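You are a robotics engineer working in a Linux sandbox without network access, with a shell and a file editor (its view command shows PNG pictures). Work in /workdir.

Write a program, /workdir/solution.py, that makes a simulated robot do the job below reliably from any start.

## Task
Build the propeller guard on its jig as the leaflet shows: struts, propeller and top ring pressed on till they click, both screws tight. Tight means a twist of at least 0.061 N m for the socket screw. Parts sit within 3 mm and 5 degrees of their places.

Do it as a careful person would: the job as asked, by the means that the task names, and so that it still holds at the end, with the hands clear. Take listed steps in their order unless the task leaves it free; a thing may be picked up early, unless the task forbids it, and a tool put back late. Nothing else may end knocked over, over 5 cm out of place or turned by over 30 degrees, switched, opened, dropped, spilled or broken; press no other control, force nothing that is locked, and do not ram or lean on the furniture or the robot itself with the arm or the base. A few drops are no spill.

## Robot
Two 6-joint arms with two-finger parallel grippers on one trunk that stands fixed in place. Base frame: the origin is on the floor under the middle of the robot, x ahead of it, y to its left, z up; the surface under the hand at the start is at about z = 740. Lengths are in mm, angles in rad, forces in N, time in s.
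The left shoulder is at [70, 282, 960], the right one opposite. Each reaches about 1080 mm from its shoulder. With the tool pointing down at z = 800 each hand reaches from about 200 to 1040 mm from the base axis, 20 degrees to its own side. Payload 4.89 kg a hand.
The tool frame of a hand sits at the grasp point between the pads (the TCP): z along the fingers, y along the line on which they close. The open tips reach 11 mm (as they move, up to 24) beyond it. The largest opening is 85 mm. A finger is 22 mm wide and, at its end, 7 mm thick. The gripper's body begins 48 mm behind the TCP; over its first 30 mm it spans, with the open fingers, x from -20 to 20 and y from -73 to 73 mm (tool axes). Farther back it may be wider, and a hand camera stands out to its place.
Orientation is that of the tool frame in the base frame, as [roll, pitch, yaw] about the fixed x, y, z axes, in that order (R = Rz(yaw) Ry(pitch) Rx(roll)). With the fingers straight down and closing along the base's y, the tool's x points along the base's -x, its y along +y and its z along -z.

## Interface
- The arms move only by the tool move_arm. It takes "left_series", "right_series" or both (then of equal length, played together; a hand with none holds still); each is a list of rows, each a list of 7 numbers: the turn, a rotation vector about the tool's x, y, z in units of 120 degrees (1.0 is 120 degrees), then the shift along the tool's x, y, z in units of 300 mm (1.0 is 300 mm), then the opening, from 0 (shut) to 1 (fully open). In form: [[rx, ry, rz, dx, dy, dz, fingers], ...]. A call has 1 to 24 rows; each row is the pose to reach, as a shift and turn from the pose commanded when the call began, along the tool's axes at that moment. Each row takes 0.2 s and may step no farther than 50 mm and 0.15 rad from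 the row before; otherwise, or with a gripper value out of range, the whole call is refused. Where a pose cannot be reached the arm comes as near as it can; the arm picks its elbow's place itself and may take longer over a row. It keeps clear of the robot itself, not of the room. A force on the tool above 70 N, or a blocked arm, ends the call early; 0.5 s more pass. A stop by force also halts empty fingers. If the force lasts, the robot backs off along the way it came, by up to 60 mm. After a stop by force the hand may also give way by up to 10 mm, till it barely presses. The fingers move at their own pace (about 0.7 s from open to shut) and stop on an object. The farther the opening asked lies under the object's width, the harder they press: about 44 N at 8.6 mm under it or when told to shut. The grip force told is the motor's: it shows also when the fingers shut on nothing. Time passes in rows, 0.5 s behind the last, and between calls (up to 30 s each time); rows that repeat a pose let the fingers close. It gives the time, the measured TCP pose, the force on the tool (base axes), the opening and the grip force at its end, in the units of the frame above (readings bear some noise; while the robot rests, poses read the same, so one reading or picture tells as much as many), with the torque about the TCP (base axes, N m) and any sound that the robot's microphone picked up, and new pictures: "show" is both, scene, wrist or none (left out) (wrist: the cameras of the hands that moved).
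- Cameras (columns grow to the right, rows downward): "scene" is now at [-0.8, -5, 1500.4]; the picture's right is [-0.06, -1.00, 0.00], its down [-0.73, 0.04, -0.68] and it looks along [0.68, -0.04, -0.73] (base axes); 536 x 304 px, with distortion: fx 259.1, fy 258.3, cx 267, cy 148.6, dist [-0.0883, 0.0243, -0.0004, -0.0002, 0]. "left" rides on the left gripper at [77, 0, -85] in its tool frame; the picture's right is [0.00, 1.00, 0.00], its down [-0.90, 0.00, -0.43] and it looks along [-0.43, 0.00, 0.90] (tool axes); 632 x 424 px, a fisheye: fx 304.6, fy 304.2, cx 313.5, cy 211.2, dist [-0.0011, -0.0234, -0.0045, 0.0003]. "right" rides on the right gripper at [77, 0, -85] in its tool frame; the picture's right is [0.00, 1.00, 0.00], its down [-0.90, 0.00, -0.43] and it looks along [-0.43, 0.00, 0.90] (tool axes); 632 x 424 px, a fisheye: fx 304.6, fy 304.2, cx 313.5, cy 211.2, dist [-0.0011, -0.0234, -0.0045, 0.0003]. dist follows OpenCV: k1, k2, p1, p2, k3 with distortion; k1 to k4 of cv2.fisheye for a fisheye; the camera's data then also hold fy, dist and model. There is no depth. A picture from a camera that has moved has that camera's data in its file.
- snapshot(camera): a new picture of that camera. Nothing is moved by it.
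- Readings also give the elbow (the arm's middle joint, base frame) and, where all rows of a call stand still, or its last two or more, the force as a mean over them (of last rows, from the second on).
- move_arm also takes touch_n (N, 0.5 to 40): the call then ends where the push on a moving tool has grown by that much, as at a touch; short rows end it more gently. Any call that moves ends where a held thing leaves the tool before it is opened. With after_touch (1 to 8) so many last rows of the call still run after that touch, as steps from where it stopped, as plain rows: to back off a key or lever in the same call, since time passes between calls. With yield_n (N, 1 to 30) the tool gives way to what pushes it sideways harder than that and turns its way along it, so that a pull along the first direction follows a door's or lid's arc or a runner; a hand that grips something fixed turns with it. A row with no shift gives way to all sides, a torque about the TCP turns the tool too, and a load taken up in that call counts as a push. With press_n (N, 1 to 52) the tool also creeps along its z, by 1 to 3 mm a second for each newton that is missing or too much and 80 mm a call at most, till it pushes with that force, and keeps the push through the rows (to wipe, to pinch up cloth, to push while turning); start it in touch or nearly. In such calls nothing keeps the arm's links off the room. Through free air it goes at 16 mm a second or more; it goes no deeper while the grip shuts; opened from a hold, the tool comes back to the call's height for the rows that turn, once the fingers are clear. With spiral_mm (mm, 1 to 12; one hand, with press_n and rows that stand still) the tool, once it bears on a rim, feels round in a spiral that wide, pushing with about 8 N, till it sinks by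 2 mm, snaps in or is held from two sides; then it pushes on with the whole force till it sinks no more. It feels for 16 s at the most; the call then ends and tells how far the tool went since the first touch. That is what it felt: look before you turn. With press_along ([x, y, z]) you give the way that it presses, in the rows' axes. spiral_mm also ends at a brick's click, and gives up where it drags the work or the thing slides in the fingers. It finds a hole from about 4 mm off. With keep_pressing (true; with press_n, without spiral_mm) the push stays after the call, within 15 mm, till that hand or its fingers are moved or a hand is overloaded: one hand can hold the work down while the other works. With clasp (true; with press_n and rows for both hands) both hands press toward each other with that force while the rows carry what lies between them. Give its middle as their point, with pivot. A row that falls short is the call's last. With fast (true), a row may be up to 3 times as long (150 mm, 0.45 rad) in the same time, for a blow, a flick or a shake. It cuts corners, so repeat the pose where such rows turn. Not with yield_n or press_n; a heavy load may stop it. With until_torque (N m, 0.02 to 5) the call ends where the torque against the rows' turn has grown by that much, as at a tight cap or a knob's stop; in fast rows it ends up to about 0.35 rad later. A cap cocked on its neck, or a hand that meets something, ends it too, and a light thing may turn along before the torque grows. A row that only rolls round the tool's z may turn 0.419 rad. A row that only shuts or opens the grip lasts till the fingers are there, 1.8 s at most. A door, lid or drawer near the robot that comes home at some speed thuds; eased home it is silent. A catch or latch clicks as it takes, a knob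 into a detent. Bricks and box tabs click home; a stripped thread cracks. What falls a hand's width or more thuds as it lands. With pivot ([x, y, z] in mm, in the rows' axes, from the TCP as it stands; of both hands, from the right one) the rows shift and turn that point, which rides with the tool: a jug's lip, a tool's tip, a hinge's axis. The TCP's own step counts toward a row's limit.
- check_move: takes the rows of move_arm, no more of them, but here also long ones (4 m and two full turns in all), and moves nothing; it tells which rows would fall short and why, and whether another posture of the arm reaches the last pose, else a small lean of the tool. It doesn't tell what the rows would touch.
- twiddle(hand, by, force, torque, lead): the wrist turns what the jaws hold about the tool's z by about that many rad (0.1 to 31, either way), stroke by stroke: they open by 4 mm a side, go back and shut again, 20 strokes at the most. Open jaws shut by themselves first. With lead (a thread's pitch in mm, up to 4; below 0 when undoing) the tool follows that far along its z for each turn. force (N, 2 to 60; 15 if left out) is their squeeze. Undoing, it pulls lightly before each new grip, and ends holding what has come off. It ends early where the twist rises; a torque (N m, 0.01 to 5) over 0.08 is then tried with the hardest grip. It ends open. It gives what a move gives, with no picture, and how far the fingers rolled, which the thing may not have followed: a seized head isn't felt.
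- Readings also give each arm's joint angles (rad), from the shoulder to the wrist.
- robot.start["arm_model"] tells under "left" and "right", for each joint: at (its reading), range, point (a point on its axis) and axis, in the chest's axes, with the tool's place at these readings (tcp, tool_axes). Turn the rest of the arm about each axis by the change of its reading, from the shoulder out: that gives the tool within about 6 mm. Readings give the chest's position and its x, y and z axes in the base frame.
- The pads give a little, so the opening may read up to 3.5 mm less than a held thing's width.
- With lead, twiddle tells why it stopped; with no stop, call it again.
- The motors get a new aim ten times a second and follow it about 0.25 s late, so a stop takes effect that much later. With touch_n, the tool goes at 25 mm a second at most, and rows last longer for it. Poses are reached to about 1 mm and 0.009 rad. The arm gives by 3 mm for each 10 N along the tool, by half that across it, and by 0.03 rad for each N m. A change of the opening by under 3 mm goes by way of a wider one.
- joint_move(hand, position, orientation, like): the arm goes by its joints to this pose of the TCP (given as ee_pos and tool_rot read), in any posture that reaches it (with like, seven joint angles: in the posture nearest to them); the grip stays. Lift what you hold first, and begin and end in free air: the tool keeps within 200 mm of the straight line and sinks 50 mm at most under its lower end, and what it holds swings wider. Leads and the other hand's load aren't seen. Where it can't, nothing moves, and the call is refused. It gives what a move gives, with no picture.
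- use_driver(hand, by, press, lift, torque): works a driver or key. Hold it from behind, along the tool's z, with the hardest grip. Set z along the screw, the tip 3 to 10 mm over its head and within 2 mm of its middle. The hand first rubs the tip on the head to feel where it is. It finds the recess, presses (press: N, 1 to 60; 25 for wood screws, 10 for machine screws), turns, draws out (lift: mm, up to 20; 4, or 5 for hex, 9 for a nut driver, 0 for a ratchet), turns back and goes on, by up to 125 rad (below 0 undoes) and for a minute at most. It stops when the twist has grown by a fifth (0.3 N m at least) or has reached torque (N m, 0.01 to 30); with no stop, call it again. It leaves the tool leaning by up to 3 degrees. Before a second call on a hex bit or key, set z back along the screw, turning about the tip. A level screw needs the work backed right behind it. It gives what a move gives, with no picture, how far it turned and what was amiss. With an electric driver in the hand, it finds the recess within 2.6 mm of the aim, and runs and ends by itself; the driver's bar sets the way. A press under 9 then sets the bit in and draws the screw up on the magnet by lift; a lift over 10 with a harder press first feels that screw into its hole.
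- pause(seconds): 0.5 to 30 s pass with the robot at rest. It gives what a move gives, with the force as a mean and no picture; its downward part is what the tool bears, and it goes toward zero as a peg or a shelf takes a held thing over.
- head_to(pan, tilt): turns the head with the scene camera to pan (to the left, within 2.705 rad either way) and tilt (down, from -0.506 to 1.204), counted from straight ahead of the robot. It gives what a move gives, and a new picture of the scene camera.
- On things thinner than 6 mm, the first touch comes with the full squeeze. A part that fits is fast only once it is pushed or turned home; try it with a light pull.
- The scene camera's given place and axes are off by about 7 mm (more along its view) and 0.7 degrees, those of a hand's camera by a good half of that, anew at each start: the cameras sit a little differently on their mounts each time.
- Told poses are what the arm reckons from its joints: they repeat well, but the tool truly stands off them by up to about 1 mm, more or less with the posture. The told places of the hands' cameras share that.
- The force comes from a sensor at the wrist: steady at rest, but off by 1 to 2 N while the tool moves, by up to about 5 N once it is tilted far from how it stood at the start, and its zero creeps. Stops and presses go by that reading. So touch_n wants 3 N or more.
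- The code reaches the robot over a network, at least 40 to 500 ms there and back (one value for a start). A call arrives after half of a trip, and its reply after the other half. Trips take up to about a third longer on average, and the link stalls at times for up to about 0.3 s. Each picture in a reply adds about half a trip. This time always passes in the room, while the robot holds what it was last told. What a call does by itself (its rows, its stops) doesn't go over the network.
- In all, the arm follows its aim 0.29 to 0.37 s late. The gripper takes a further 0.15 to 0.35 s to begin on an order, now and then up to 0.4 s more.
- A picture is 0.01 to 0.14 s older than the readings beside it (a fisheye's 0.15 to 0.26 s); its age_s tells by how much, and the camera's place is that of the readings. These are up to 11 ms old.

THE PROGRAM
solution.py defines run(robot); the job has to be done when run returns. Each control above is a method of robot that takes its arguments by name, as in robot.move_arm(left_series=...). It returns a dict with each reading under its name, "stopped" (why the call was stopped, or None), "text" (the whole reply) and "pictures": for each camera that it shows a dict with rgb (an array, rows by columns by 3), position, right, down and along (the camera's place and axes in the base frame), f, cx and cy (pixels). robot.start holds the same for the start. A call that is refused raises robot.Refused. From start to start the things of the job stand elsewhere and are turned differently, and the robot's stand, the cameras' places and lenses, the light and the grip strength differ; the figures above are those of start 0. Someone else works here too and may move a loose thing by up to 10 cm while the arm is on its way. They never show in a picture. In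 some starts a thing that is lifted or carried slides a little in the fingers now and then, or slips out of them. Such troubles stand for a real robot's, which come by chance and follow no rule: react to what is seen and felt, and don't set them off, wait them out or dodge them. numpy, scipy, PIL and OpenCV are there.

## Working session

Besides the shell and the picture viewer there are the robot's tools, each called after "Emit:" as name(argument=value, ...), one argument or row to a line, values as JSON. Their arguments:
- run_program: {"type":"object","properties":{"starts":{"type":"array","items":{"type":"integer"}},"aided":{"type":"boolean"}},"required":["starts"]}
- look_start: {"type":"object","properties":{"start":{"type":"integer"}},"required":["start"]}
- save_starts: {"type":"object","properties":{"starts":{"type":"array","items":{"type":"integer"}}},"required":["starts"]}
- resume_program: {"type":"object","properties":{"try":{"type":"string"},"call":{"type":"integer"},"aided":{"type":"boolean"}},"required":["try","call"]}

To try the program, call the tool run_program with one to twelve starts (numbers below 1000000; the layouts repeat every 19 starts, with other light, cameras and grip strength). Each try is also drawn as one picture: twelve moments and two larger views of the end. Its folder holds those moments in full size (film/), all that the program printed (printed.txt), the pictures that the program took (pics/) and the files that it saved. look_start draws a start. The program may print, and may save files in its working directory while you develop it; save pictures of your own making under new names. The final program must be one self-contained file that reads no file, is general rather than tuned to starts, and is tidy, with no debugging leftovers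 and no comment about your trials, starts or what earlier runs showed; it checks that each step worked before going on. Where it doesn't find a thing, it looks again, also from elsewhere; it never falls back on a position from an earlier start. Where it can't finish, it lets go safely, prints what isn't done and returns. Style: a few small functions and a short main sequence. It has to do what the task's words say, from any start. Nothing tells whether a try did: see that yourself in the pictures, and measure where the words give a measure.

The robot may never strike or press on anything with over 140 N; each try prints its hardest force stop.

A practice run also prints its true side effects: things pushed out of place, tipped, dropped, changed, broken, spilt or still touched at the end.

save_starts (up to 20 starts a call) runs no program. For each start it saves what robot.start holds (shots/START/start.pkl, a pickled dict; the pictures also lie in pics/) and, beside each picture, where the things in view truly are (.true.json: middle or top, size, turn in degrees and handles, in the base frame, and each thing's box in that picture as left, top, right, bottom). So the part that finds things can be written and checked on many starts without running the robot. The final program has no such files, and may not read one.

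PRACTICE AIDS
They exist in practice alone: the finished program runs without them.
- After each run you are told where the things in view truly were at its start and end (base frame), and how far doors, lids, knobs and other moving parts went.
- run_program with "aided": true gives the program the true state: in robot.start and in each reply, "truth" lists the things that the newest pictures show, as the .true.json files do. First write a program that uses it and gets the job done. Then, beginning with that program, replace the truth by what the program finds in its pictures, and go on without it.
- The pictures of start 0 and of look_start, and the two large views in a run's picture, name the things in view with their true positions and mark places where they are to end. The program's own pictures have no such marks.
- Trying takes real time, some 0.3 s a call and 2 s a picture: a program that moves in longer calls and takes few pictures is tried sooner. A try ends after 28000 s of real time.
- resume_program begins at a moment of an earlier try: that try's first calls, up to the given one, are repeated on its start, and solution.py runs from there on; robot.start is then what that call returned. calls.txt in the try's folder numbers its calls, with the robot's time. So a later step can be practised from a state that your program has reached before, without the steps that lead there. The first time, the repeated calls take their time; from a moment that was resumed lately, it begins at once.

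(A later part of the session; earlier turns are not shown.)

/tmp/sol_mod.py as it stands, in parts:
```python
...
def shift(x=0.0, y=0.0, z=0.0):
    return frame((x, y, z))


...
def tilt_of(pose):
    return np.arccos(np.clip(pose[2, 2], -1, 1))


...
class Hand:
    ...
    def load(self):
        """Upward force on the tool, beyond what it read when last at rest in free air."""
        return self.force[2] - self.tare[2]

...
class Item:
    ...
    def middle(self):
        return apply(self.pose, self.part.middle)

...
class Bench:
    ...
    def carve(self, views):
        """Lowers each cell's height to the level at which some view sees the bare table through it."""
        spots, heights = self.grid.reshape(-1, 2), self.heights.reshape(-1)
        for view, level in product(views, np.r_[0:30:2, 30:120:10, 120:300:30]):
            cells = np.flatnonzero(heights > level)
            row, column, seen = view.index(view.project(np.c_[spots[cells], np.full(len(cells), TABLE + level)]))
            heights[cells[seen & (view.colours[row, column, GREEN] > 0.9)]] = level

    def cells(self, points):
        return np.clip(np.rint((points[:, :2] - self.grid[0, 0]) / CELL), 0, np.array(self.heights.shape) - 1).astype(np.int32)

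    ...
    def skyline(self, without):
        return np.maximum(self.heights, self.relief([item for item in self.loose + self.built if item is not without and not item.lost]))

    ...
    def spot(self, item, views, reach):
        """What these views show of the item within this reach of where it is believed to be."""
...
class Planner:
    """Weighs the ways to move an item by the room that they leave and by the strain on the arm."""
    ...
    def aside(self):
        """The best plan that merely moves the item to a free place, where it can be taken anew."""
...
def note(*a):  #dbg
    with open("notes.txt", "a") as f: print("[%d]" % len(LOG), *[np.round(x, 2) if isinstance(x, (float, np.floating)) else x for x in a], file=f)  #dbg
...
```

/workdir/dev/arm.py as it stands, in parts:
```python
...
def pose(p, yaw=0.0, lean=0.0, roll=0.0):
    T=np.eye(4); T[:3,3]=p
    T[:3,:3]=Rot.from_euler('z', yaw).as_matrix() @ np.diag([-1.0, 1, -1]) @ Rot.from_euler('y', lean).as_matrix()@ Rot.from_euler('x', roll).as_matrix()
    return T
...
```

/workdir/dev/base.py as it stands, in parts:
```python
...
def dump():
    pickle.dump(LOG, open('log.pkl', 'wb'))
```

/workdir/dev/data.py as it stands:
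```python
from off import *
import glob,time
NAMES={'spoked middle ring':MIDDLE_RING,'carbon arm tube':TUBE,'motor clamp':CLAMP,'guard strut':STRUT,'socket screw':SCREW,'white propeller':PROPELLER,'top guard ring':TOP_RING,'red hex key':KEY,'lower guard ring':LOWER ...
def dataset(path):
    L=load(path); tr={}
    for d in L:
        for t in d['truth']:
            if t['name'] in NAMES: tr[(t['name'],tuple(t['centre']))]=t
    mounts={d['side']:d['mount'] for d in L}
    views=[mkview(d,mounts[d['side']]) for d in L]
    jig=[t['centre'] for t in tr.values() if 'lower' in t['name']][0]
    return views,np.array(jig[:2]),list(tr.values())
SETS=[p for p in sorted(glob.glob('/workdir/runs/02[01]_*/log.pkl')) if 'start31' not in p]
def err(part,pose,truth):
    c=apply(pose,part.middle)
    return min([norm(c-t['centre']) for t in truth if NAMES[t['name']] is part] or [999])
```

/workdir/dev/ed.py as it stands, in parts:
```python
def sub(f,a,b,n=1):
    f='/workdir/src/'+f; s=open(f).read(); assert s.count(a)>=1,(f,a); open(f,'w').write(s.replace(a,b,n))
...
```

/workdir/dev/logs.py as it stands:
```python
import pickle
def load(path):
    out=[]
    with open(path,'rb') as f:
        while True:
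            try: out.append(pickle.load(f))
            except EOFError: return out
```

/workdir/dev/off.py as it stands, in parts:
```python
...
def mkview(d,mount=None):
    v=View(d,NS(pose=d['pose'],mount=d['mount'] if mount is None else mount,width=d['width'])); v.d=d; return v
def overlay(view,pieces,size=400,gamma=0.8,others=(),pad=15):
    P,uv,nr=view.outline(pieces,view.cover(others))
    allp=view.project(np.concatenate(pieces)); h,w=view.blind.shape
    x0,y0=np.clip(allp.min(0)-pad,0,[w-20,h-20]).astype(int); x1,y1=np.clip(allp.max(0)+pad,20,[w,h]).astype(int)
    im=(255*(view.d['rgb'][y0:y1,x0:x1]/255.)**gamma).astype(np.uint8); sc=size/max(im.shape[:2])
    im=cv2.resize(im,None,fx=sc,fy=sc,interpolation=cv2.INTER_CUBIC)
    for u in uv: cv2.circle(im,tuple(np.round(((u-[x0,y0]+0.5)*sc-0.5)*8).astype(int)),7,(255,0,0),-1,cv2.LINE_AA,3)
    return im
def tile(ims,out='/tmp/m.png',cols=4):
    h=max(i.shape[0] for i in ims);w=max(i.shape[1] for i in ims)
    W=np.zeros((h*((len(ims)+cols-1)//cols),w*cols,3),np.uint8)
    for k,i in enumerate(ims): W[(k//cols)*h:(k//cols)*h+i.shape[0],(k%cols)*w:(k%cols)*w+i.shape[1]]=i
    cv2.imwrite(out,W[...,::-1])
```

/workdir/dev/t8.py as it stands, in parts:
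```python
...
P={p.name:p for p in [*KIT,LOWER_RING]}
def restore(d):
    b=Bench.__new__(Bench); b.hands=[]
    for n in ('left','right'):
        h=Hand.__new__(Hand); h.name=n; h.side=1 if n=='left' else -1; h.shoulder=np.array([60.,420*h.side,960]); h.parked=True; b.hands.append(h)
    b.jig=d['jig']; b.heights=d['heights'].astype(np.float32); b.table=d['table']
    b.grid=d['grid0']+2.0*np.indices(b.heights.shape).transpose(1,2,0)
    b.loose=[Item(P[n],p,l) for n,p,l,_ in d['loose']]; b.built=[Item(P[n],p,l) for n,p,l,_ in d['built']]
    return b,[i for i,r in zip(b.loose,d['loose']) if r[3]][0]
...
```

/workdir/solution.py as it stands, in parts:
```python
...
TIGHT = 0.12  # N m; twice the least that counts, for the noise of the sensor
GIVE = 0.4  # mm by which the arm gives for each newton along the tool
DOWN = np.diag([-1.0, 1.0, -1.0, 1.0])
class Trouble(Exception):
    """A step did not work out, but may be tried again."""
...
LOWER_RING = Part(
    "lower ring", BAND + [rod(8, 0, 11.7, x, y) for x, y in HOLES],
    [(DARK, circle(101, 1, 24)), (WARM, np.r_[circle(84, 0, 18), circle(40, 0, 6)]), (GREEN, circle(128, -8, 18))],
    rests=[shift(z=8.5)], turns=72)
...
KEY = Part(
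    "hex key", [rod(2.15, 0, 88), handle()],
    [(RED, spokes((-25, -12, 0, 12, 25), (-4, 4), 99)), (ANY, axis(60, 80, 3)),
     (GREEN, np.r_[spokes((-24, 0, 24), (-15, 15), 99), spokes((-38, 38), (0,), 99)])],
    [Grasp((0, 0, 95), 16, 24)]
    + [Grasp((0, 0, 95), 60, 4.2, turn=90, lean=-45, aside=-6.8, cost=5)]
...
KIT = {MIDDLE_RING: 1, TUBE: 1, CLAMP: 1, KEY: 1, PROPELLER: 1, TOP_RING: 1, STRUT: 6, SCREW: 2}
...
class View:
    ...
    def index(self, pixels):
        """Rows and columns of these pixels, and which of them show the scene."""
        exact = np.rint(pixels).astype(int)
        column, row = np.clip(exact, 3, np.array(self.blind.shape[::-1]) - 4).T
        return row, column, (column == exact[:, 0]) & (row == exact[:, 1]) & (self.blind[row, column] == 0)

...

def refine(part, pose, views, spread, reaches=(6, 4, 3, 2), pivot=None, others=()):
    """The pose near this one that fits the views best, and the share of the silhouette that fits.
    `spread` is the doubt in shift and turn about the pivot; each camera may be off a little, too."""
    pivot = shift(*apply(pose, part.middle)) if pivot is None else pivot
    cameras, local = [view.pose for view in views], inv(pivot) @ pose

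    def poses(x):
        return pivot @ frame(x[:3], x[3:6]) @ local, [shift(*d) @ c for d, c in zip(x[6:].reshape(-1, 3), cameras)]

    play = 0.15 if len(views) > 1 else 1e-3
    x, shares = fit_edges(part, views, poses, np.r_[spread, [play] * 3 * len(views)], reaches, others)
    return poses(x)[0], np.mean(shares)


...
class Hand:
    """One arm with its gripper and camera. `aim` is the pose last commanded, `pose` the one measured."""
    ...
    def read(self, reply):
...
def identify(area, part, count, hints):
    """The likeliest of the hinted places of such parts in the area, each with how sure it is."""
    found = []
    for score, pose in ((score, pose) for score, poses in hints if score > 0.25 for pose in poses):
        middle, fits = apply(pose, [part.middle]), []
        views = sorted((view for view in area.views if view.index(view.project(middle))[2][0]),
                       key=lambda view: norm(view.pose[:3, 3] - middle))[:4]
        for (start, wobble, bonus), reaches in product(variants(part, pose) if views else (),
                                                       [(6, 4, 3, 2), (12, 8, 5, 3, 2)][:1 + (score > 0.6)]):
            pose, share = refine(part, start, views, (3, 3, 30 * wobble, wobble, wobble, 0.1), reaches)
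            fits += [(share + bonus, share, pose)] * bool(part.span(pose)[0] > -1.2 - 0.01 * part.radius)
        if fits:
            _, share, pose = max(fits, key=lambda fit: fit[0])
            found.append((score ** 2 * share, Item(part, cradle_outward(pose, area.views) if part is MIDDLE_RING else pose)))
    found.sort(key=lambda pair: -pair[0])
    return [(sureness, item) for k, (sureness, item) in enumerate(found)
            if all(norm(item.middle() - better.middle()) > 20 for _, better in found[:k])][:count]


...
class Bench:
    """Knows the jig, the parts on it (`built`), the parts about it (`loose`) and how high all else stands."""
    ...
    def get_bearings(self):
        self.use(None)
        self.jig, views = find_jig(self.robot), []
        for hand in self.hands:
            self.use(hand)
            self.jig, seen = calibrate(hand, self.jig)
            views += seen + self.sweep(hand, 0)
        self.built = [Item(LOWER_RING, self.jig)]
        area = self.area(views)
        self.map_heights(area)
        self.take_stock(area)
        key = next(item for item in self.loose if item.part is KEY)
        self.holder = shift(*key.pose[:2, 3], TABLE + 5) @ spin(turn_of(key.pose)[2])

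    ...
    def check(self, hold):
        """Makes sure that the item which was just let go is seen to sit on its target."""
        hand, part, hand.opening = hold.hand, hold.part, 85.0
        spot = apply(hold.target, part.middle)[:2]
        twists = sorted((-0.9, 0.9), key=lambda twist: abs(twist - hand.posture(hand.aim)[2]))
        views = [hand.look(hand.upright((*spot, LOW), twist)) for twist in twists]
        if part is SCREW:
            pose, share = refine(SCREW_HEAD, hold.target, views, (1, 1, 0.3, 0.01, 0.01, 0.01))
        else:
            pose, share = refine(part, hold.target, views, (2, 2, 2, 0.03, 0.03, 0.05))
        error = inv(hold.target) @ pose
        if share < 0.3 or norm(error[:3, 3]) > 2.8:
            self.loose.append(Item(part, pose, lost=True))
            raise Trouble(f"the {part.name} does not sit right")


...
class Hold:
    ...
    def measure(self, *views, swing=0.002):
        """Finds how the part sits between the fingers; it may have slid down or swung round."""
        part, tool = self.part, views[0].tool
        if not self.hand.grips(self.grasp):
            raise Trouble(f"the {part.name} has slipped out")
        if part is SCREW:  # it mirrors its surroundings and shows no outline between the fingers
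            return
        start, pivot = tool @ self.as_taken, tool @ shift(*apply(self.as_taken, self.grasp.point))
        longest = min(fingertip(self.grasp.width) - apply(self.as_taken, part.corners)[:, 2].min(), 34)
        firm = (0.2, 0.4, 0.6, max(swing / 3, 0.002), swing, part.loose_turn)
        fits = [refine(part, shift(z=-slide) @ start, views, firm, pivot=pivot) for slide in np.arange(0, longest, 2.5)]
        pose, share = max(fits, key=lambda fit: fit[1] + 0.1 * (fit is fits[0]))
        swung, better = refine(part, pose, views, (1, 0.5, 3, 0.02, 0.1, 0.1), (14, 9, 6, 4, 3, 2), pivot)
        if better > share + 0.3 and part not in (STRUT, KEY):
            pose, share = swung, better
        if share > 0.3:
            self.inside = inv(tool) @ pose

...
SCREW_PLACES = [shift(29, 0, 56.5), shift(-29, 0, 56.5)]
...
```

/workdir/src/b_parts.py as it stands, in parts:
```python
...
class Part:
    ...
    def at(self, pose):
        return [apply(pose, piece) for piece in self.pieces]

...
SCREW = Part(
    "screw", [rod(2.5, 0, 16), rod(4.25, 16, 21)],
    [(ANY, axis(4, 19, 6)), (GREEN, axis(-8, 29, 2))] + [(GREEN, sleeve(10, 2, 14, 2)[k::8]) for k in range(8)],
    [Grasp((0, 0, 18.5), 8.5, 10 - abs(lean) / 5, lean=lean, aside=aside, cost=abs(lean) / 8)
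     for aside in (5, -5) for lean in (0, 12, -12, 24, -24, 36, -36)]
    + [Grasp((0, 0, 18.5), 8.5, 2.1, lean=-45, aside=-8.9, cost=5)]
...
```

View /workdir/runs/032_start1015/film.png

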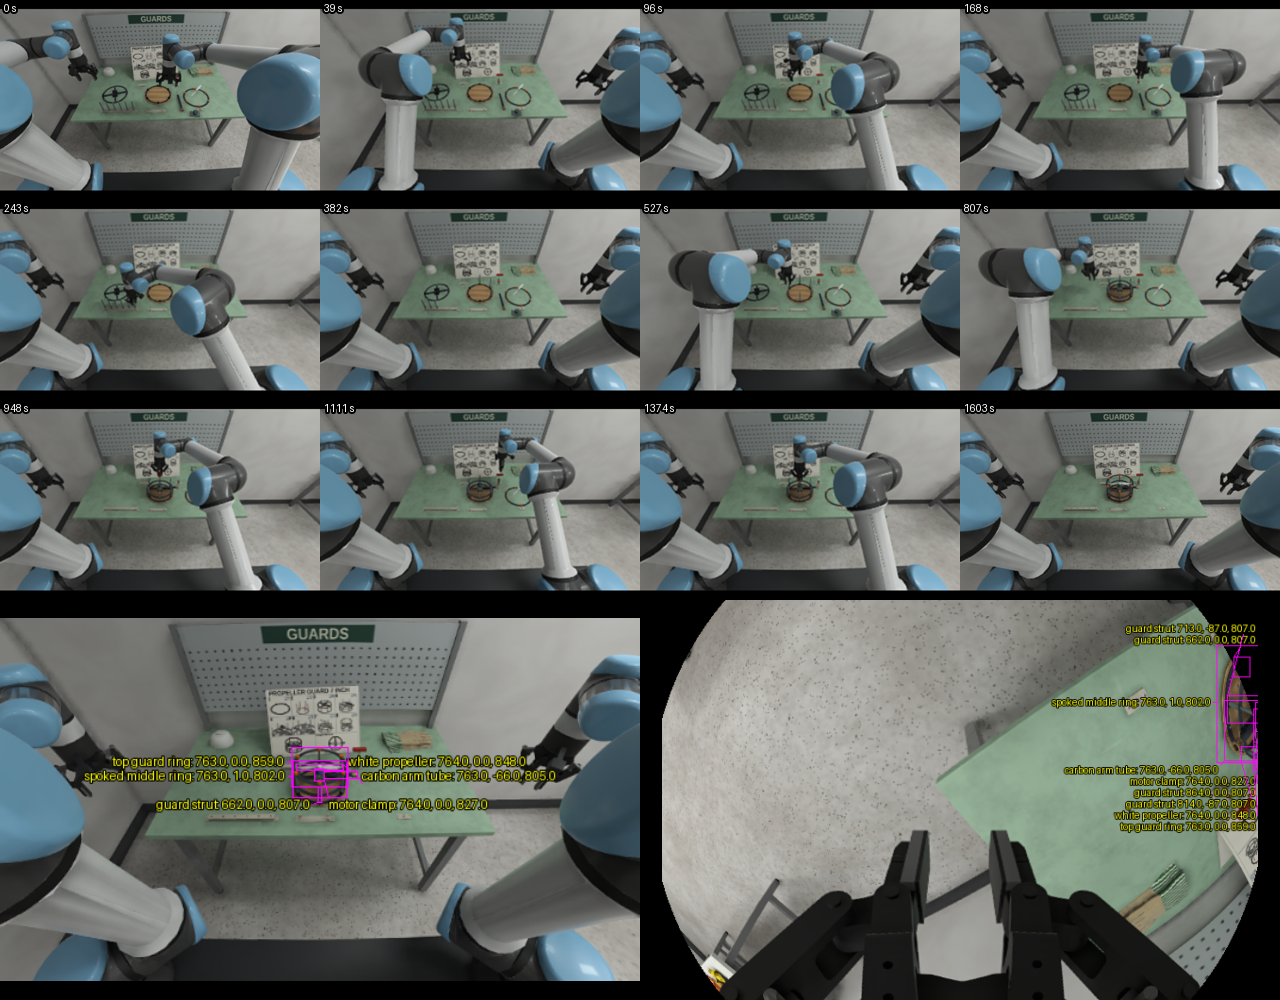

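```bash
cd /workdir; grep -H "shows" runs/02[89]*/notes.txt runs/03[01]*/notes.txt | grep -v strut | cut -c1-190; cat dev/pics.py dev/t8.py dev/off.py dev/ed.py dev/harness.py
```

```text
runs/028_start21/notes.txt:[71] shows middle ring [ 612.8 -150.3  799. ] 0.76 [-0.24 -0.27  0.48] [-0.26 -0.91  0.8 ]
runs/028_start21/notes.txt:[77] shows tube [ 613.4 -216.   805.5] 0.87 [0.44 0.13 0.54] [ 3.24 -5.69  2.38]
runs/028_start21/notes.txt:[83] shows motor clamp [ 613.1 -150.6  827. ] 0.79 [ 0.17 -0.51 -0.24] [ 0.01 -7.96  4.46]
runs/028_start21/notes.txt:[89] shows screw [ 642.3 -150.2  815.5] 0.73 [ 0.25 -0.06 -0.04] [0.07 0.29 0.  ]
runs/028_start21/notes.txt:[95] shows screw [ 583.9 -150.4  815.5] 0.52 [-0.16 -0.34 -0.03] [ 0.14 -0.19 -0.01]
runs/028_start21/notes.txt:[117] shows hex key [ 733.2 -322.   796.6] 0.7 [-2.38 -0.34  0.17] [-43.14  -2.87   6.11]
runs/028_start21/notes.txt:[123] shows propeller [ 613.5 -149.1  849.1] 0.87 [0.43 1.03 0.46] [-1.92  0.2   0.45]
runs/028_start21/notes.txt:[129] shows top ring [ 613.6 -149.6  861.1] 0.83 [0.53 0.5  1.55] [-0.28  0.62 -0.69]
runs/028_start23/notes.txt:[68] shows middle ring [663.   50.7 799.1] 0.7 [-0.18  0.38  0.57] [ 1.09  0.53 -1.15]
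runs/028_start23/notes.txt:[74] shows tube [663.2 -15.2 805.3] 0.65 [-0.13  0.45  0.33] [ 2.09  0.4  -2.85]
runs/028_start23/notes.txt:[83] shows motor clamp [662.5  51.  827.2] 0.78 [-0.67  0.66 -0.02] [-1.15 -1.59  3.75]
runs/028_start23/notes.txt:[89] shows screw [691.8  50.7 815.4] 0.68 [-0.38  0.27 -0.07] [ 0.47 -0.06  0.  ]
runs/028_start23/notes.txt:[95] shows screw [633.7  50.6 815.4] 0.66 [-0.47  0.32 -0.07] [ 0.08 -0.21 -0.  ]
runs/028_start23/notes.txt:[109] shows hex key [ 784.2 -120.9  797. ] 0.77 [-1.    1.01  0.48] [ 24.7  -22.79   3.2 ]
runs/028_start23/notes.txt:[115] shows propeller [663.5  50.2 849.6] 0.92 [ 0.21 -0.17  0.97] [-14.62  -2.41  -6.85]
runs/028_start23/notes.txt:[121] shows top ring [663.5  50.7 859.8] 0.85 [0.28 0.4  0.28] [ 1.33 -0.37 -1.2 ]
runs/029_start24/notes.txt:[68] shows middle ring [763.5 -99.7 799. ] 0.71 [0.65 0.43 0.53] [ 0.83 -0.42 -0.26]
runs/029_start24/notes.txt:[77] shows tube [ 763.3 -166.2  805.9] 0.68 [ 0.35 -0.08  0.87] [-2.19 14.42  0.92]
runs/029_start24/notes.txt:[83] shows motor clamp [763.5 -99.5 827.8] 0.86 [0.5  0.63 0.57] [ 0.21  4.49 -3.41]
runs/029_start24/notes.txt:[89] shows screw [ 792.5 -100.1  815.6] 0.78 [ 0.66 -0.01  0.05] [-0.35 -0.32  0.01]
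runs/029_start24/notes.txt:[95] shows screw [734.3 -99.8 815.5] 0.7 [0.46 0.4  0.04] [-0.16  0.08 -0.01]
runs/029_start24/notes.txt:[115] shows hex key [ 883.9 -270.4  797.3] 0.79 [0.61 2.15 0.82] [  4.1  -16.51   8.59]
runs/029_start24/notes.txt:[124] shows propeller [763.1 -99.3 849.9] 0.92 [0.13 0.88 1.27] [11.99  0.53 -3.64]
runs/029_start24/notes.txt:[130] shows top ring [763.2 -99.7 859.9] 0.85 [0.28 0.45 0.36] [-2.17 -1.   -0.31]
runs/029_start25/notes.txt:[76] shows middle ring [663.9 -48.9 799. ] 0.74 [1.   1.16 0.49] [ 0.39 -2.92 -2.6 ]
runs/029_start25/notes.txt:[82] shows tube [ 663.7 -115.3  805.6] 0.89 [0.81 0.72 0.56] [4.26 1.19 8.5 ]
runs/029_start25/notes.txt:[88] shows motor clamp [663.7 -48.5 827.3] 0.88 [0.89 1.44 0.03] [-5.68 -2.56 -1.89]
runs/029_start25/notes.txt:[94] shows screw [692.1 -49.5 815.4] 0.41 [ 0.2   0.58 -0.05] [ 0.04  0.01 -0.01]
runs/029_start25/notes.txt:[100] shows screw [634.2 -49.3 815.4] 0.57 [ 0.34  0.75 -0.05] [ 0.18 -0.13  0.01]
runs/029_start25/notes.txt:[119] shows hex key [ 782.8 -221.5  796.3] 0.72 [-1.22  0.19 -0.22] [9.12 4.73 1.49]
runs/029_start25/notes.txt:[130] shows hex key [ 782.1 -221.8  796.8] 0.15 [-3.12 -1.01  0.29] [31.79 20.95 27.27]
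runs/029_start25/notes.txt:[138] shows hex key [ 783.8 -221.4  796.4] 0.77 [ 0.44  0.36 -0.1 ] [-4.52  2.36 -1.  ]
runs/029_start25/notes.txt:[144] shows propeller [662.8 -50.3 848.8] 0.88 [-0.13 -0.28  0.22] [ 7.77 -1.9   2.  ]
runs/029_start25/notes.txt:[152] shows top ring [662.9 -50.2 859.7] 0.81 [ 0.06 -0.14  0.24] [-1.21  1.29  0.84]
runs/030_start21/notes.txt:[262] shows middle ring [ 613.2 -150.3  798.9] 0.76 [ 0.16 -0.33  0.42] [ 0.51 -2.87 -3.45]
runs/031_start26/notes.txt:[81] shows middle ring [663.3 -99.5 799. ] 0.73 [0.74 0.6  0.49] [-1.73 -0.23 -0.4 ]
runs/031_start26/notes.txt:[95] shows tube [ 662.9 -165.3  805.8] 0.71 [0.12 0.8  0.82] [ 4.12 -1.2   1.05]
runs/031_start26/notes.txt:[106] shows motor clamp [ 662.7 -100.6  827.5] 0.79 [ 0.26 -0.52  0.21] [-4.04 -6.26 -4.37]
runs/031_start26/notes.txt:[119] shows screw [ 691.8 -100.5  815.5] 0.68 [ 0.27 -0.47  0.02] [ 0.18  0.02 -0.  ]
import sys
from off import *
run=sys.argv[1]; L=load(f'/workdir/runs/{run}/log.pkl'); ks=[int(a) for a in sys.argv[2:] if a.isdigit()]
F=load(f'/workdir/runs/{run}/fits.pkl') if 'fits' in sys.argv or 'crop' in sys.argv else []
PARTS={p.name:p for p in [*KIT,LOWER_RING]}
ims=[]
for k in ks:
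    d=L[k]; im=d['rgb'].copy(); v=mkview(d)
    fs=[f for f in F if k in f[3]]
    if 'crop' in sys.argv:
        ims+=[overlay(v,PARTS[f[1]].at(f[2]),420) for f in fs if f[0] not in ('anchor','identify')]; continue
    for f in fs:
        for u in v.outline(PARTS[f[1]].at(f[2]),v.cover([]))[1]: cv2.circle(im,tuple(np.round(u).astype(int)),0,(255,0,0),-1)
    cv2.putText(im,str(k),(5,20),0,0.7,(255,255,0),2); ims.append(im)
tile(ims,cols=2 if 'crop' not in sys.argv else 3)
"""replays Bench.spot from bench.pkl: python t8.py run [max] [index...]"""
from data import *
import sol_mod as S, os, sys
os.chdir('/tmp')
P={p.name:p for p in [*KIT,LOWER_RING]}
def restore(d):
    b=Bench.__new__(Bench); b.hands=[]
    for n in ('left','right'):
        h=Hand.__new__(Hand); h.name=n; h.side=1 if n=='left' else -1; h.shoulder=np.array([60.,420*h.side,960]); h.parked=True; b.hands.append(h)
    b.jig=d['jig']; b.heights=d['heights'].astype(np.float32); b.table=d['table']
    b.grid=d['grid0']+2.0*np.indices(b.heights.shape).transpose(1,2,0)
    b.loose=[Item(P[n],p,l) for n,p,l,_ in d['loose']]; b.built=[Item(P[n],p,l) for n,p,l,_ in d['built']]
    return b,[i for i,r in zip(b.loose,d['loose']) if r[3]][0]
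if __name__=='__main__':
    S.note=lambda *a: a[0]!='cradle' and print(*[np.round(x,2) if isinstance(x,(float,np.floating)) else x for x in a]); S.log_bench=lambda *a:None; S.log_fit=lambda *a:None
    run=sys.argv[1]; L=load(f'/workdir/runs/{run}/log.pkl'); want=[int(a) for a in sys.argv[2:]]; ims=[]
    for d in load(f'/workdir/runs/{run}/bench.pkl'):
        if want and d['views'][-1]+1 not in want: continue
        b,item=restore(d); vs=[mkview(L[k]) for k in d['views']]; t=time.time()
        print('==',d['views'][-1]+1,item.part.name,item.middle().round(),d['reach']); f=b.spot(item,vs,d['reach'])
        if f:
            T=min((t for v in vs for t in v.d['truth'] if NAMES.get(t['name']) is item.part),key=lambda t:norm(f.middle()-t['centre']),default=None)
            print('   true',T and (T['centre'],T['tilt']),'t %.1f'%(time.time()-t)); ims+=[overlay(v,f.pieces(),250) for v in vs[:4:2]]
            item.pose,item.lost=f.pose,False; b.carve(vs); p=Planner(b,item).aside(); print('   aside',p and (round(p.cost,1),p.grasp.point,p.grasp.lean))
    if ims: tile(ims[:24],cols=6)
import sys,os; sys.path.insert(0,'/workdir/dev')
from build import source
from logs import load
from types import SimpleNamespace as NS
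open('/tmp/sol_mod.py','w').write(source()); sys.path.insert(0,'/tmp')
from sol_mod import *
def mkview(d,mount=None):
    v=View(d,NS(pose=d['pose'],mount=d['mount'] if mount is None else mount,width=d['width'])); v.d=d; return v
def overlay(view,pieces,size=400,gamma=0.8,others=(),pad=15):
    P,uv,nr=view.outline(pieces,view.cover(others))
    allp=view.project(np.concatenate(pieces)); h,w=view.blind.shape
    x0,y0=np.clip(allp.min(0)-pad,0,[w-20,h-20]).astype(int); x1,y1=np.clip(allp.max(0)+pad,20,[w,h]).astype(int)
    im=(255*(view.d['rgb'][y0:y1,x0:x1]/255.)**gamma).astype(np.uint8); sc=size/max(im.shape[:2])
    im=cv2.resize(im,None,fx=sc,fy=sc,interpolation=cv2.INTER_CUBIC)
    for u in uv: cv2.circle(im,tuple(np.round(((u-[x0,y0]+0.5)*sc-0.5)*8).astype(int)),7,(255,0,0),-1,cv2.LINE_AA,3)
    return im
def tile(ims,out='/tmp/m.png',cols=4):
    h=max(i.shape[0] for i in ims);w=max(i.shape[1] for i in ims)
    W=np.zeros((h*((len(ims)+cols-1)//cols),w*cols,3),np.uint8)
    for k,i in enumerate(ims): W[(k//cols)*h:(k//cols)*h+i.shape[0],(k%cols)*w:(k%cols)*w+i.shape[1]]=i
    cv2.imwrite(out,W[...,::-1])
def sub(f,a,b,n=1):
    f='/workdir/src/'+f; s=open(f).read(); assert s.count(a)>=1,(f,a); open(f,'w').write(s.replace(a,b,n))
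def between(f,a,b,new):
    f='/workdir/src/'+f; s=open(f).read(); i=s.index(a); j=s.index(b,i) if b else len(s); open(f,'w').write(s[:i]+new+s[j:])
A,B,C,E,F,G,H,Z='a_geometry.py b_parts.py c_sight.py e_hand.py f_bench.py g_plan.py h_work.py z_main.py'.split()
# practice harness: drops parts on purpose. DROP_SPEC: {"steps": [...], "phase": (lo, hi), "until": n}
import traceback
_carry, _persist, _rng, _done = Hold.carry, persist, np.random.default_rng(DROP_SPEC.get("seed", 1)), set()
def _drop_carry(self, target):
    k = "key" if self.part is KEY else len(self.bench.built)
    if k in _done or k not in DROP_SPEC["steps"] or norm((target - self.bench.jig)[:2, 3]) > 110:
        return _carry(self, target)
    _done.add(k)
    hand, tool = self.hand, target @ inv(self.inside)
    phase = DROP_SPEC["steps"][k] if isinstance(DROP_SPEC["steps"], dict) else _rng.uniform(*DROP_SPEC["phase"])
    hang = max(pose[2, 3] - apply(pose @ self.inside, self.part.corners)[:, 2].min() for pose in (tool, hand.aim))
    top = max(LOW, CLEAR + hang)
    if phase < 0:
        poses = hand.path(raised(hand.aim, top), 12); n = int(len(poses) * (1 + phase))
    else:
        hand.go(raised(hand.aim, top), step=25)
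        poses = hand.path(hand.within_reach(raised(tool, top)), 45); n = int(len(poses) * phase)
    poses = (poses + [poses[-1]] * 8)[:n + 3]
    if len(poses) > 20:
        hand.play(poses[:-12]); n -= len(poses) - 12; poses = poses[-12:]
    steps = [inv(hand.aim) @ pose for pose in poses]
    rows = [[*turn_of(s) * 1.5 / np.pi, *s[:3, 3] / 300, 0 if j < n else min((self.grasp.width + 8) / 85, 1)] for j, s in enumerate(steps)]
    hand.read(hand.robot.move_arm(**{hand.name + "_series": rows}))
    hand.aim, hand.opening = hand.pose, min(self.grasp.width + 8, 85)
    note("DROP", k, self.part.name, phase, hand.pose[:3, 3] - self.bench.jig[:3, 3])
    raise Trouble("dropped on purpose")
Hold.carry = _drop_carry
def persist(bench, step, *arguments):
    if len(bench.built) > DROP_SPEC.get("until", 99):
        return
    try:
        return _persist(bench, step, *arguments)
    except Exception as e:
        print("FAILED", len(bench.built), repr(e), flush=True); note("FAILED", len(bench.built), traceback.format_exc()[-600:] if not isinstance(e, Hopeless) else e)
        recover(bench)
        if step is fit:
            bench.built.append(Item(arguments[0], bench.jig @ arguments[1]))
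            if arguments[0] is not STRUT and arguments[0] is not SCREW: DROP_SPEC["until"] = 0
if DROP_SPEC.get("skip_tighten"):
    _tighten = tighten
    def tighten(bench, place):
        if "key" not in _done and "key" in DROP_SPEC["steps"]:
            hold = hold_key(bench); hold.carry(bench.jig @ place @ shift(z=21))
```

```bash
cd /workdir/dev; cat > /tmp/x.py <<'E'
from t8 import *
S.note=lambda *a:None; S.log_bench=lambda *a:None; S.log_fit=lambda *a:None
run='031_start26'; L=load(f'/workdir/runs/{run}/log.pkl')
for d in load(f'/workdir/runs/{run}/bench.pkl'):
    k=d['views'][-1]+1
    if k not in (113,123,149): continue
    b,item=restore(d); vs=[mkview(L[k]) for k in d['views']]
    f=b.spot(item,vs,d['reach'])
    print(k,item.middle(), f and f.middle(), f and np.degrees(tilt_of(f.pose)), b.jig[:3,3])
    if not f: continue
    item.pose,item.lost=f.pose,False; b.carve(vs); P=Planner(b,item)
    c=b.cells(item.middle()[None])[0]; print(P.skyline[c[0]-20:c[0]+21:2,c[1]-20:c[1]+21:2].round().astype(int))
    print('axis',item.pose[:3,2])
    free=Item(SCREW,shift(-150,60,0)@item.pose); b.loose=[free]; P=Planner(b,free); p=P.aside(); print('free',free.middle(),p and (p.cost,p.grasp))
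    break
E
python - < /tmp/x.py; grep -n "DROP\|FAILED\|no room" ../runs/031_start26/notes.txt | cut -c1-150
```

```text
113 [ 730.36 -276.8   895.91] [ 764.61 -221.77  743.58] 84.00963848230242 [ 662.54 -100.14  748.5 ]
[[  0   0   0   0   0   0   0   0   0   0   0   0   0   0   0   0   8   8  54  54  54]
 [  0   0   0   0   0   0   0   0   0   0   0   0   0   0   0   0   0   8   8  54  54]
 [  0   0   0   0   0   0   0   0   0   0   0   0   0   0   0   0   0   0   8   8  54]
 [  0   0   0   0   0   0   0   0   0   0   0   0   0   0   0   0   0   0   0   8   8]
 [  0   0   0   0   0   0   0   0   0   0   0   0   0   0   0   0   0   0   0   8   8]
 [  0   0   0   0   0   0   0   0   0   0   0   0   0   0   0   0   0   0   0   0   8]
 [  0   0   0   0   0   0   0   0   0   0   0   0   0   0   0   0   0   0   0   0   0]
 [  0   0   0   0   0   0   0   0   0   0   0   0   0   0   0   0   0   0   0   0   0]
 [  0   0   0   0   0   0   0   0   0   0   0   0   0   0   0   0   0   0   0   0   0]
 [  0   0   0   0   0   0   0   0   0   0   0   0   0   0   0   0   0   0   0   0   0]
 [  0   0   0   0   0   0   0   0   0   0   0   0   0   0   0   0   0   0   0   0   0]
 [  0   0   0   0   0   0   0   0   0   0   0   0   0   0   0   0   0   0   0   0   0]
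 [  0   0   0   0   0   0   0   0   0   0   0   0   0   0   0   0   0   0   0   0   0]
 [108 108 108 108 108 108   0   0   0   0   0   0   0   0   0   0   0   0   0   0   0]
 [108 108 108 108 108 108   0   0   0   0   0   0   0   0   0   0   0   0   0   0   0]
 [108 108 108 108 108 108   0   0   0   0   0   0   0   0   0   0   0   0   0   0   0]
 [108 108 108 108 108 108   0   0   0   0   0   0   0   0   0   0   0   0   0   0   0]
 [  5   5   5   0   0   0   0   0   0   0   0   0   0   0   0   0   0   0   0   0   0]
 [  5   5   5   5   0   0   0   0   0   0   0   0   0   0   0   0   0   0   0   0   0]
 [  0   0   0   0   0   0   0   0   0   0   0   0   0   0   0   0   0   0   0   0   0]
 [  0   0   0   0   0   0   0   0   0   0   0   0   0   0   0   0   0   0   0   0   0]]
axis [ 0.26 -0.96  0.1 ]
free [ 614.61 -161.77  743.58] None
26:[37] DROP 3 strut 0.5 [ 41.06  60.94 216.7 ]
55:[54] DROP 6 strut 0.75 [-50.74  87.04 217.4 ]
101:[73] DROP 7 middle ring 0.7 [ -0.04  -0.66 156.2 ]
118:[84] DROP 8 tube 0.1 [-166.64  112.44  165.6 ]
136:[98] DROP 9 motor clamp 0.15 [-103.84 -141.16  173.9 ]
150:[109] DROP 10 screw -0.1 [  72.86 -176.86  169.4 ]
153:[113] no room screw
165:[123] no room screw
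167:[143] no room screw
172:[147] no room screw
174:[149] no room screw
177:[169] no room screw
179:[171] no room screw
184:[175] no room screw
185:[175] FAILED 11 no screw can be found and taken
191:[180] DROP key hex key -0.05 [ 119.86 -171.46  251.8 ]
194:[184] no room hex key
212:[232] no room hex key
213:[232] FAILED 12 no hex key can be found and taken
223:[238] DROP 12 propeller 0.1 [ -32.14 -161.36  166.4 ]
246:[253] DROP 13 top ring 0.1 [   0.26 -299.86  165.  ]
```

```bash
cd /workdir/dev; cp -r ../src src_ctx6_a; cat > /tmp/x.py <<'E'
from ed import *
sub(A,'GIVE = 0.4','FINE, WIDE = (6, 4, 3, 2), (14, 9, 6, 4, 3, 2)  # pixels within which edges are sought, round by round\nGIVE = 0.4')
sub(C,'reaches=(6, 4, 3, 2)','reaches=FINE')
sub(F,'[(6, 4, 3, 2), (12, 8, 5, 3, 2)][:1 + (score > 0.6)]','[FINE, WIDE][:1 + (score > 0.6)]')
sub(H,'(14, 9, 6, 4, 3, 2), pivot','WIDE, pivot')
sub(F,'''            pose, share = refine(part, hold.target, views, (2, 2, 2, 0.03, 0.03, 0.05))
''','''            fits = [refine(part, hold.target, views, (2, 2, 2, 0.03, 0.03, 0.05), reaches) for reaches in (FINE, WIDE)]
            pose, share = fits[int(fits[1][1] > fits[0][1] + 0.1)]
''')
sub(F,'norm(error[:3, 3]) > 2.8:','norm(error[:3, 3]) > (6 if part is KEY else 2.8):')
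sub(F,'''        key = next(item for item in self.loose if item.part is KEY)
''','''        key = next((item for item in self.loose if item.part is KEY), None)
        if key is None:
            raise Trouble("the key is nowhere to be seen")
''')
sub(F,'''        self.built = [Item(LOWER_RING, self.jig)]
''','''        self.loose, self.built = [], [Item(LOWER_RING, self.jig)]
''')
E
python - < /tmp/x.py
cat > states.py <<'E'

# practice harness: saves the bench before each step, or takes it up from such a file (STATE)
import traceback
CALLS = [0]
class Counting:
    def __init__(self, robot): self._r = robot; self.start = robot.start; self.Refused = robot.Refused
    def __getattr__(self, name):
        f = getattr(self._r, name)
        def g(*a, **k):
            CALLS[0] += 1
            return f(*a, **k)
        return g
_P = {p.name: p for p in [*KIT, LOWER_RING]}
def save_state(b, name):
    pack = lambda i: (i.part.name, i.pose, i.lost, i.tries)
    d = dict(call=CALLS[0], jig=b.jig, holder=b.holder, heights=b.heights, table=b.table, grid=b.grid.astype(np.float32), loose=[pack(i) for i in b.loose], built=[pack(i) for i in b.built],
             hands=[dict(mount=h.mount, parked=h.parked, opening=h.opening, aim=h.aim, tare=h.tare, sounds=h.sounds) for h in b.hands])
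    pickle.dump(d, open("state_%s.pkl" % name, "wb")); note("STATE", name, CALLS[0])
def load_state(robot, path):
    d = pickle.load(open(path, "rb")); b = Bench.__new__(Bench); b.robot = robot; b.hands = []; CALLS[0] = d["call"]
    for n, s in zip(("left", "right"), d["hands"]):
        h = Hand.__new__(Hand); h.robot, h.name, h.side = robot, n, 1 if n == "left" else -1
        h.shoulder = np.array([60.0, 420.0 * h.side, 960.0]); h.hold = None; h.__dict__.update(s); h.read(robot.start); b.hands.append(h)
    b.jig, b.holder, b.heights, b.table, b.grid = d["jig"], d["holder"], d["heights"], d["table"], d["grid"].astype(float)
    b.loose = [Item(_P[n], p, l, t) for n, p, l, t in d["loose"]]; b.built = [Item(_P[n], p, l, t) for n, p, l, t in d["built"]]
    return b
_fit = fit
def fit(bench, part, place):
    if not any(h.hold for h in bench.hands) and not any(i.lost for i in bench.loose): save_state(bench, len(bench.built))
    return _fit(bench, part, place)
_tighten0 = tighten
def tighten(bench, place):
    if not any(h.hold for h in bench.hands) and place is SCREW_PLACES[0] and not any(i.lost for i in bench.loose): save_state(bench, "key")
    return _tighten0(bench, place)
_run = run
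def run(robot):
    _run(Counting(robot))
E
cat > build.py <<'E'
import glob,sys
def source(final=False, skip=()):
    s=''.join(open(f).read() for f in sorted(glob.glob('/workdir/src/*.py')) if not any(k in f for k in skip))
    if final: s=''.join(l for l in s.splitlines(True) if not l.rstrip().endswith('#dbg')).rstrip()+'\n'
    return s
if __name__=='__main__':
    s=source('final' in sys.argv)
    if 'final' not in sys.argv: s+=open('/workdir/dev/states.py').read()
    if 'drop' in sys.argv:
        s+='\nDROP_SPEC = %s\n'%sys.argv[sys.argv.index('drop')+1]+open('/workdir/dev/harness.py').read()
    open('/workdir/solution.py','w').write(s)
E
python build.py
```

```text
(no output)
```

Emit:
run_program(
  starts=[46,55],
  aided=true,
)

```text
start 46: the program ran to its end; ended at 1428 s after 563 calls; force stops 0; side effects: none; picture: runs/033_start46/film.png
truly, at the start (base frame, mm): spoked middle ring middle [784.0, 368.0, 751.0], turned 104.0 degrees; carbon arm tube middle [662.0, -170.0, 750.0], turned -176.0 degrees; motor clamp middle [549.0, -265.0, 761.0], turned -8.0 degrees; guard strut middle [593.0, 408.0, 802.0], turned -90.0 degrees; guard strut middle [593.0, 363.0, 802.0], turned -90.0 degrees; guard strut middle [593.0, 318.0, 802.0], turned -90.0 degrees; guard strut middle [593.0, 273.0, 802.0], turned -90.0 degrees; guard strut middle [593.0, 228.0, 802.0], turned -90.0 degrees; guard strut middle [593.0, 183.0, 802.0], turned -90.0 degrees; socket screw middle [770.0, 209.0, 750.0], turned 164.0 degrees; socket screw middle [771.0, -157.0, 750.0], turned -108.0 degrees; white propeller middle [804.0, -334.0, 749.0], turned -41.0 degrees; top guard ring middle [723.0, -313.0, 747.0], turned -90.0 degrees;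 red hex key middle [885.0, -172.0, 797.0], turned -90.0 degrees; lower guard ring middle [763.0, 0.0, 754.0], turned -90.0 degrees
truly, at the end (base frame, mm): spoked middle ring middle [763.0, 1.0, 802.0], turned -90.0 degrees; carbon arm tube middle [763.0, -65.0, 805.0], turned -90.0 degrees; motor clamp middle [763.0, 1.0, 827.0], turned 90.0 degrees; guard strut middle [713.0, 88.0, 807.0], turned -115.0 degrees; guard strut middle [814.0, 88.0, 807.0], turned -118.0 degrees; guard strut middle [662.0, 1.0, 807.0], turned -128.0 degrees; guard strut middle [864.0, 0.0, 807.0], turned -113.0 degrees; guard strut middle [713.0, -87.0, 807.0], turned -110.0 degrees; guard strut middle [814.0, -87.0, 807.0], turned -117.0 degrees; socket screw middle [734.0, 1.0, 812.0], turned 109.0 degrees; socket screw middle [792.0, 1.0, 812.0], turned -89.0 degrees; white propeller middle [763.0, 1.0, 848.0], turned 90.0 degrees; top guard ring middle [763.0, 0.0, 859.0], turned -90.0 degrees
Trying again: the screw is not where it was

start 55: the program ran to its end; ended at 1605 s after 579 calls; force stops 0; side effects: none; picture: runs/033_start55/film.png
truly, at the start (base frame, mm): spoked middle ring middle [772.0, 295.0, 751.0], turned 4.0 degrees; carbon arm tube middle [706.0, 108.0, 750.0], turned -11.0 degrees; motor clamp middle [536.0, -284.0, 761.0], turned 143.0 degrees; guard strut middle [543.0, 308.0, 802.0], turned -90.0 degrees; guard strut middle [543.0, 262.0, 802.0], turned -90.0 degrees; guard strut middle [543.0, 217.0, 802.0], turned -90.0 degrees; guard strut middle [543.0, 172.0, 802.0], turned -90.0 degrees; guard strut middle [543.0, 127.0, 802.0], turned -90.0 degrees; guard strut middle [543.0, 82.0, 802.0], turned -90.0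 degrees; socket screw middle [751.0, 60.0, 750.0], turned 8.0 degrees; white propeller middle [704.0, -483.0, 753.0], turned 58.0 degrees; top guard ring middle [730.0, -454.0, 747.0], turned -95.0 degrees; red hex key middle [835.0, -272.0, 797.0], turned -90.0 degrees; lower guard ring middle [713.0, -100.0, 754.0], turned -90.0 degrees; leaflet middle [998.0, -146.0, 873.0], turned -95.0 degrees
truly, at the end (base frame, mm): spoked middle ring middle [713.0, -99.0, 802.0], turned -90.0 degrees; carbon arm tube middle [713.0, -165.0, 805.0], turned -90.0 degrees; motor clamp middle [713.0, -100.0, 827.0], turned 90.0 degrees; guard strut middle [663.0, -12.0, 807.0], turned -118.0 degrees; guard strut middle [764.0, -12.0, 807.0], turned -114.0 degrees; guard strut middle [612.0, -100.0, 807.0], turned -124.0 degrees; guard strut middle [814.0, -100.0, 807.0], turned -124.0 degrees; guard strut middle [663.0, -187.0, 807.0], turned -120.0 degrees; guard strut middle [764.0, -187.0, 807.0], turned -125.0 degrees; socket screw middle [742.0, -99.0, 812.0], turned -73.0 degrees; socket screw middle [684.0, -99.0, 812.0], turned -148.0 degrees; white propeller middle [713.0, -100.0, 848.0], turned 90.0 degrees; top guard ring middle [713.0, -100.0, 859.0], turned -90.0 degrees
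Trying again: the screw is not where it was
```

```bash
cd /workdir; grep -h "STATE" runs/033_start46/notes.txt | tr '\n' ';'; echo; grep -h "STATE" runs/033_start55/notes.txt | tr '\n' ';'; echo; for r in 46 55; do grep -B4 -A9 TROUBLE runs/033_start$r/notes.txt | cut -c1-170; grep -h "screw" runs/033_start$r/notes.txt | grep "take\|plan\|spot\|shows" | cut -c1-150; echo; done
```

```text
[31] STATE 1 68;[35] STATE 2 91;[39] STATE 3 114;[43] STATE 4 137;[49] STATE 5 168;[53] STATE 6 191;[57] STATE 7 214;[63] STATE 8 240;[69] STATE 9 265;[75] STATE 10 290;[81] STATE 11 318;[84] STATE 11 331;[90] STATE key 356;[111] STATE 12 489;[118] STATE 13 536;
[26] STATE 1 43;[30] STATE 2 66;[34] STATE 3 89;[38] STATE 4 112;[42] STATE 5 135;[46] STATE 6 158;[50] STATE 7 184;[56] STATE 8 209;[62] STATE 9 234;[68] STATE 10 259;[75] STATE 10 281;[85] STATE 11 315;[119] STATE key 395;[140] STATE 12 529;[144] STATE 13 552;
[81] STATE 11 318
[83]    spot screw [769.81 209.24 750.49] 0.09 0.39 2
[83] plan screw left 5.01 (0, 0, 18.5) 0 0.09 0.0
[84] take screw [769.8 208.3 750.5] 0.2 [-0.02 -0.97 -0.01]
[84] TROUBLE the screw is not where it was
[84] STATE 11 331
[86]    spot screw [769.9  209.74 750.48] 0.14 0.4 2
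[86] plan screw left 5.01 (0, 0, 18.5) 0 0.14 0.0
[87] take screw [770.4 210.1 750.5] 0.43 [ 0.48  0.39 -0.  ]
[87] grip screw 8.2 [-0.2 -0.5  0.4] [0.23 0.07 0.57]
[88] anchor middle ring [763.4   1.4 798.7] 0.88 [0.59 1.04 0.16] [ 0.29 -0.19  2.67]
[88] touch screw True 4.7 [-0.1  0.   1.2] 
[90] shows screw [733.8   0.9 815.4] 0.43 [-0.01  0.44 -0.11] [ 0.   -0.38  0.02]
[90] STATE key 356
[28]    spot screw [ 770.78 -156.98  750.48] 0.1 0.47 2
[28] plan screw right 0.01 (0, 0, 18.5) 0 0.1 aside
[29] take screw [ 770.  -157.4  750.4] 0.49 [-0.81 -0.37 -0.06]
[31]    spot screw [ 694.27 -319.04  750.48] 0.12 0.34 2
[77]    spot screw [ 693.98 -319.79  750.48] 0.11 0.47 2
[77] plan screw right 2.53 (0, 0, 18.5) 0 0.11 0.0
[78] take screw [ 694.1 -319.2  750.5] 0.54 [ 0.12  0.63 -0.03]
[81] shows screw [791.6   0.7 815.4] 0.57 [-0.23  0.29 -0.15] [-0.12  0.27 -0.02]
[83]    spot screw [769.81 209.24 750.49] 0.09 0.39 2
[83] plan screw left 5.01 (0, 0, 18.5) 0 0.09 0.0
[84] take screw [769.8 208.3 750.5] 0.2 [-0.02 -0.97 -0.01]
[86]    spot screw [769.9  209.74 750.48] 0.14 0.4 2
[86] plan screw left 5.01 (0, 0, 18.5) 0 0.14 0.0
[87] take screw [770.4 210.1 750.5] 0.43 [ 0.48  0.39 -0.  ]
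[90] shows screw [733.8   0.9 815.4] 0.43 [-0.01  0.44 -0.11] [ 0.   -0.38  0.02]

[72] no room screw
[74]    spot screw [751.48  59.83 750.51] 0.06 0.48 2
[74] plan screw right 5.06 (0, 0, 18.5) 0 0.06 0.0
[75] take screw [751.3  59.4 750.5] 0.21 [-0.16 -0.4  -0.04]
[75] TROUBLE the screw is not where it was
[75] STATE 10 281
[77]    spot screw [ 933.76 -467.33  743.65] 84.01 0.12 2
[77]    spot screw [ 932.68 -441.13  743.65] 84.0 0.12 2
[77]    spot screw [ 958.06 -442.07  743.67] 84.0 0.12 2
[79]    spot screw [ 944.59 -452.84  743.71] 84.04 0.27 4
[79] no room screw
[81]    spot screw [751.62  59.78 750.51] 0.06 0.58 2
[81] plan screw right 5.06 (0, 0, 18.5) 0 0.06 0.0
[82] take screw [750.9  60.2 750.5] 0.39 [-0.7   0.41 -0.04]
[70]    spot screw [ 932.91 -449.5   750.48] 0.06 0.07 2
[72]    spot screw [ 940.78 -450.93  743.68] 83.98 0.28 4
[74]    spot screw [751.48  59.83 750.51] 0.06 0.48 2
[74] plan screw right 5.06 (0, 0, 18.5) 0 0.06 0.0
[75] take screw [751.3  59.4 750.5] 0.21 [-0.16 -0.4  -0.04]
[77]    spot screw [ 933.76 -467.33  743.65] 84.01 0.12 2
[77]    spot screw [ 932.68 -441.13  743.65] 84.0 0.12 2
[77]    spot screw [ 958.06 -442.07  743.67] 84.0 0.12 2
[79]    spot screw [ 944.59 -452.84  743.71] 84.04 0.27 4
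[81]    spot screw [751.62  59.78 750.51] 0.06 0.58 2
[81] plan screw right 5.06 (0, 0, 18.5) 0 0.06 0.0
[82] take screw [750.9  60.2 750.5] 0.39 [-0.7   0.41 -0.04]
[85] shows screw [ 741.5 -100.3  815.6] 0.63 [-0.37 -0.17  0.05] [ 0.21 -0.23  0.04]
[87]    spot screw [ 938.05 -441.25  745.19] 89.59 0.16 2
[87]    spot screw [ 958.37 -440.54  743.64] 84.0 0.13 2
[87]    spot screw [ 933.83 -468.78  743.65] 84.02 0.11 2
[89]    spot screw [ 937.14 -450.11  743.71] 83.99 0.21 4
[89]    spot screw [1045.49 -428.9   751.02] 141.91 0.18 4
[89]    spot screw [ 980.91 -435.37  743.6 ] 84.0 0.14 4
[109]    spot screw [ 754.18 -143.15  750.52] 0.03 0.29 4
[111]    spot screw [ 942.35 -448.88  751.66] 83.99 0.19 2
[111]    spot screw [ 934.48 -469.99  743.65] 84.03 0.14 2
[113]    spot screw [ 979.55 -440.09  766.44] 142.02 0.27 4
[115]    spot screw [983.    97.6  750.49] 0.02 0.28 2
[115] plan screw left 13.94 (0, 0, 18.5) -24 24.01 24.0
[116] take screw [982.1  97.3 750.4] 0.73 [-0.85 -0.3  -0.06]
[119] shows screw [ 683.8 -100.3  815.5] 0.72 [-0.06 -0.17 -0.04] [ 0.18 -0.07 -0.  ]
```

```bash
cd /workdir/dev; cat > /tmp/x.py <<'E'
from off import *
PARTS={p.name:p for p in [*KIT,LOWER_RING]}
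ims=[]
for run,ks in (('033_start46',[28,77,81,82,83,86]),('033_start55',[72,73,74,81,113,114,115,70,71,77,78,112])):
    L=load(f'/workdir/runs/{run}/log.pkl'); F=load(f'/workdir/runs/{run}/fits.pkl')
    for k in ks:
        v=mkview(L[k]); fs=[f for f in F if k in f[3] and f[1]=='screw']
        fs.sort(key=lambda f:-np.prod([a for a in f[4] if np.ndim(a)==0]))
        if fs:
            im=overlay(v,SCREW.at(fs[0][2]),220,pad=12); cv2.putText(im,str(k),(3,14),0,0.5,(255,255,0),1); ims.append(im)
tile(ims,cols=6)
E
python - < /tmp/x.py
```

```text
(no output)
```

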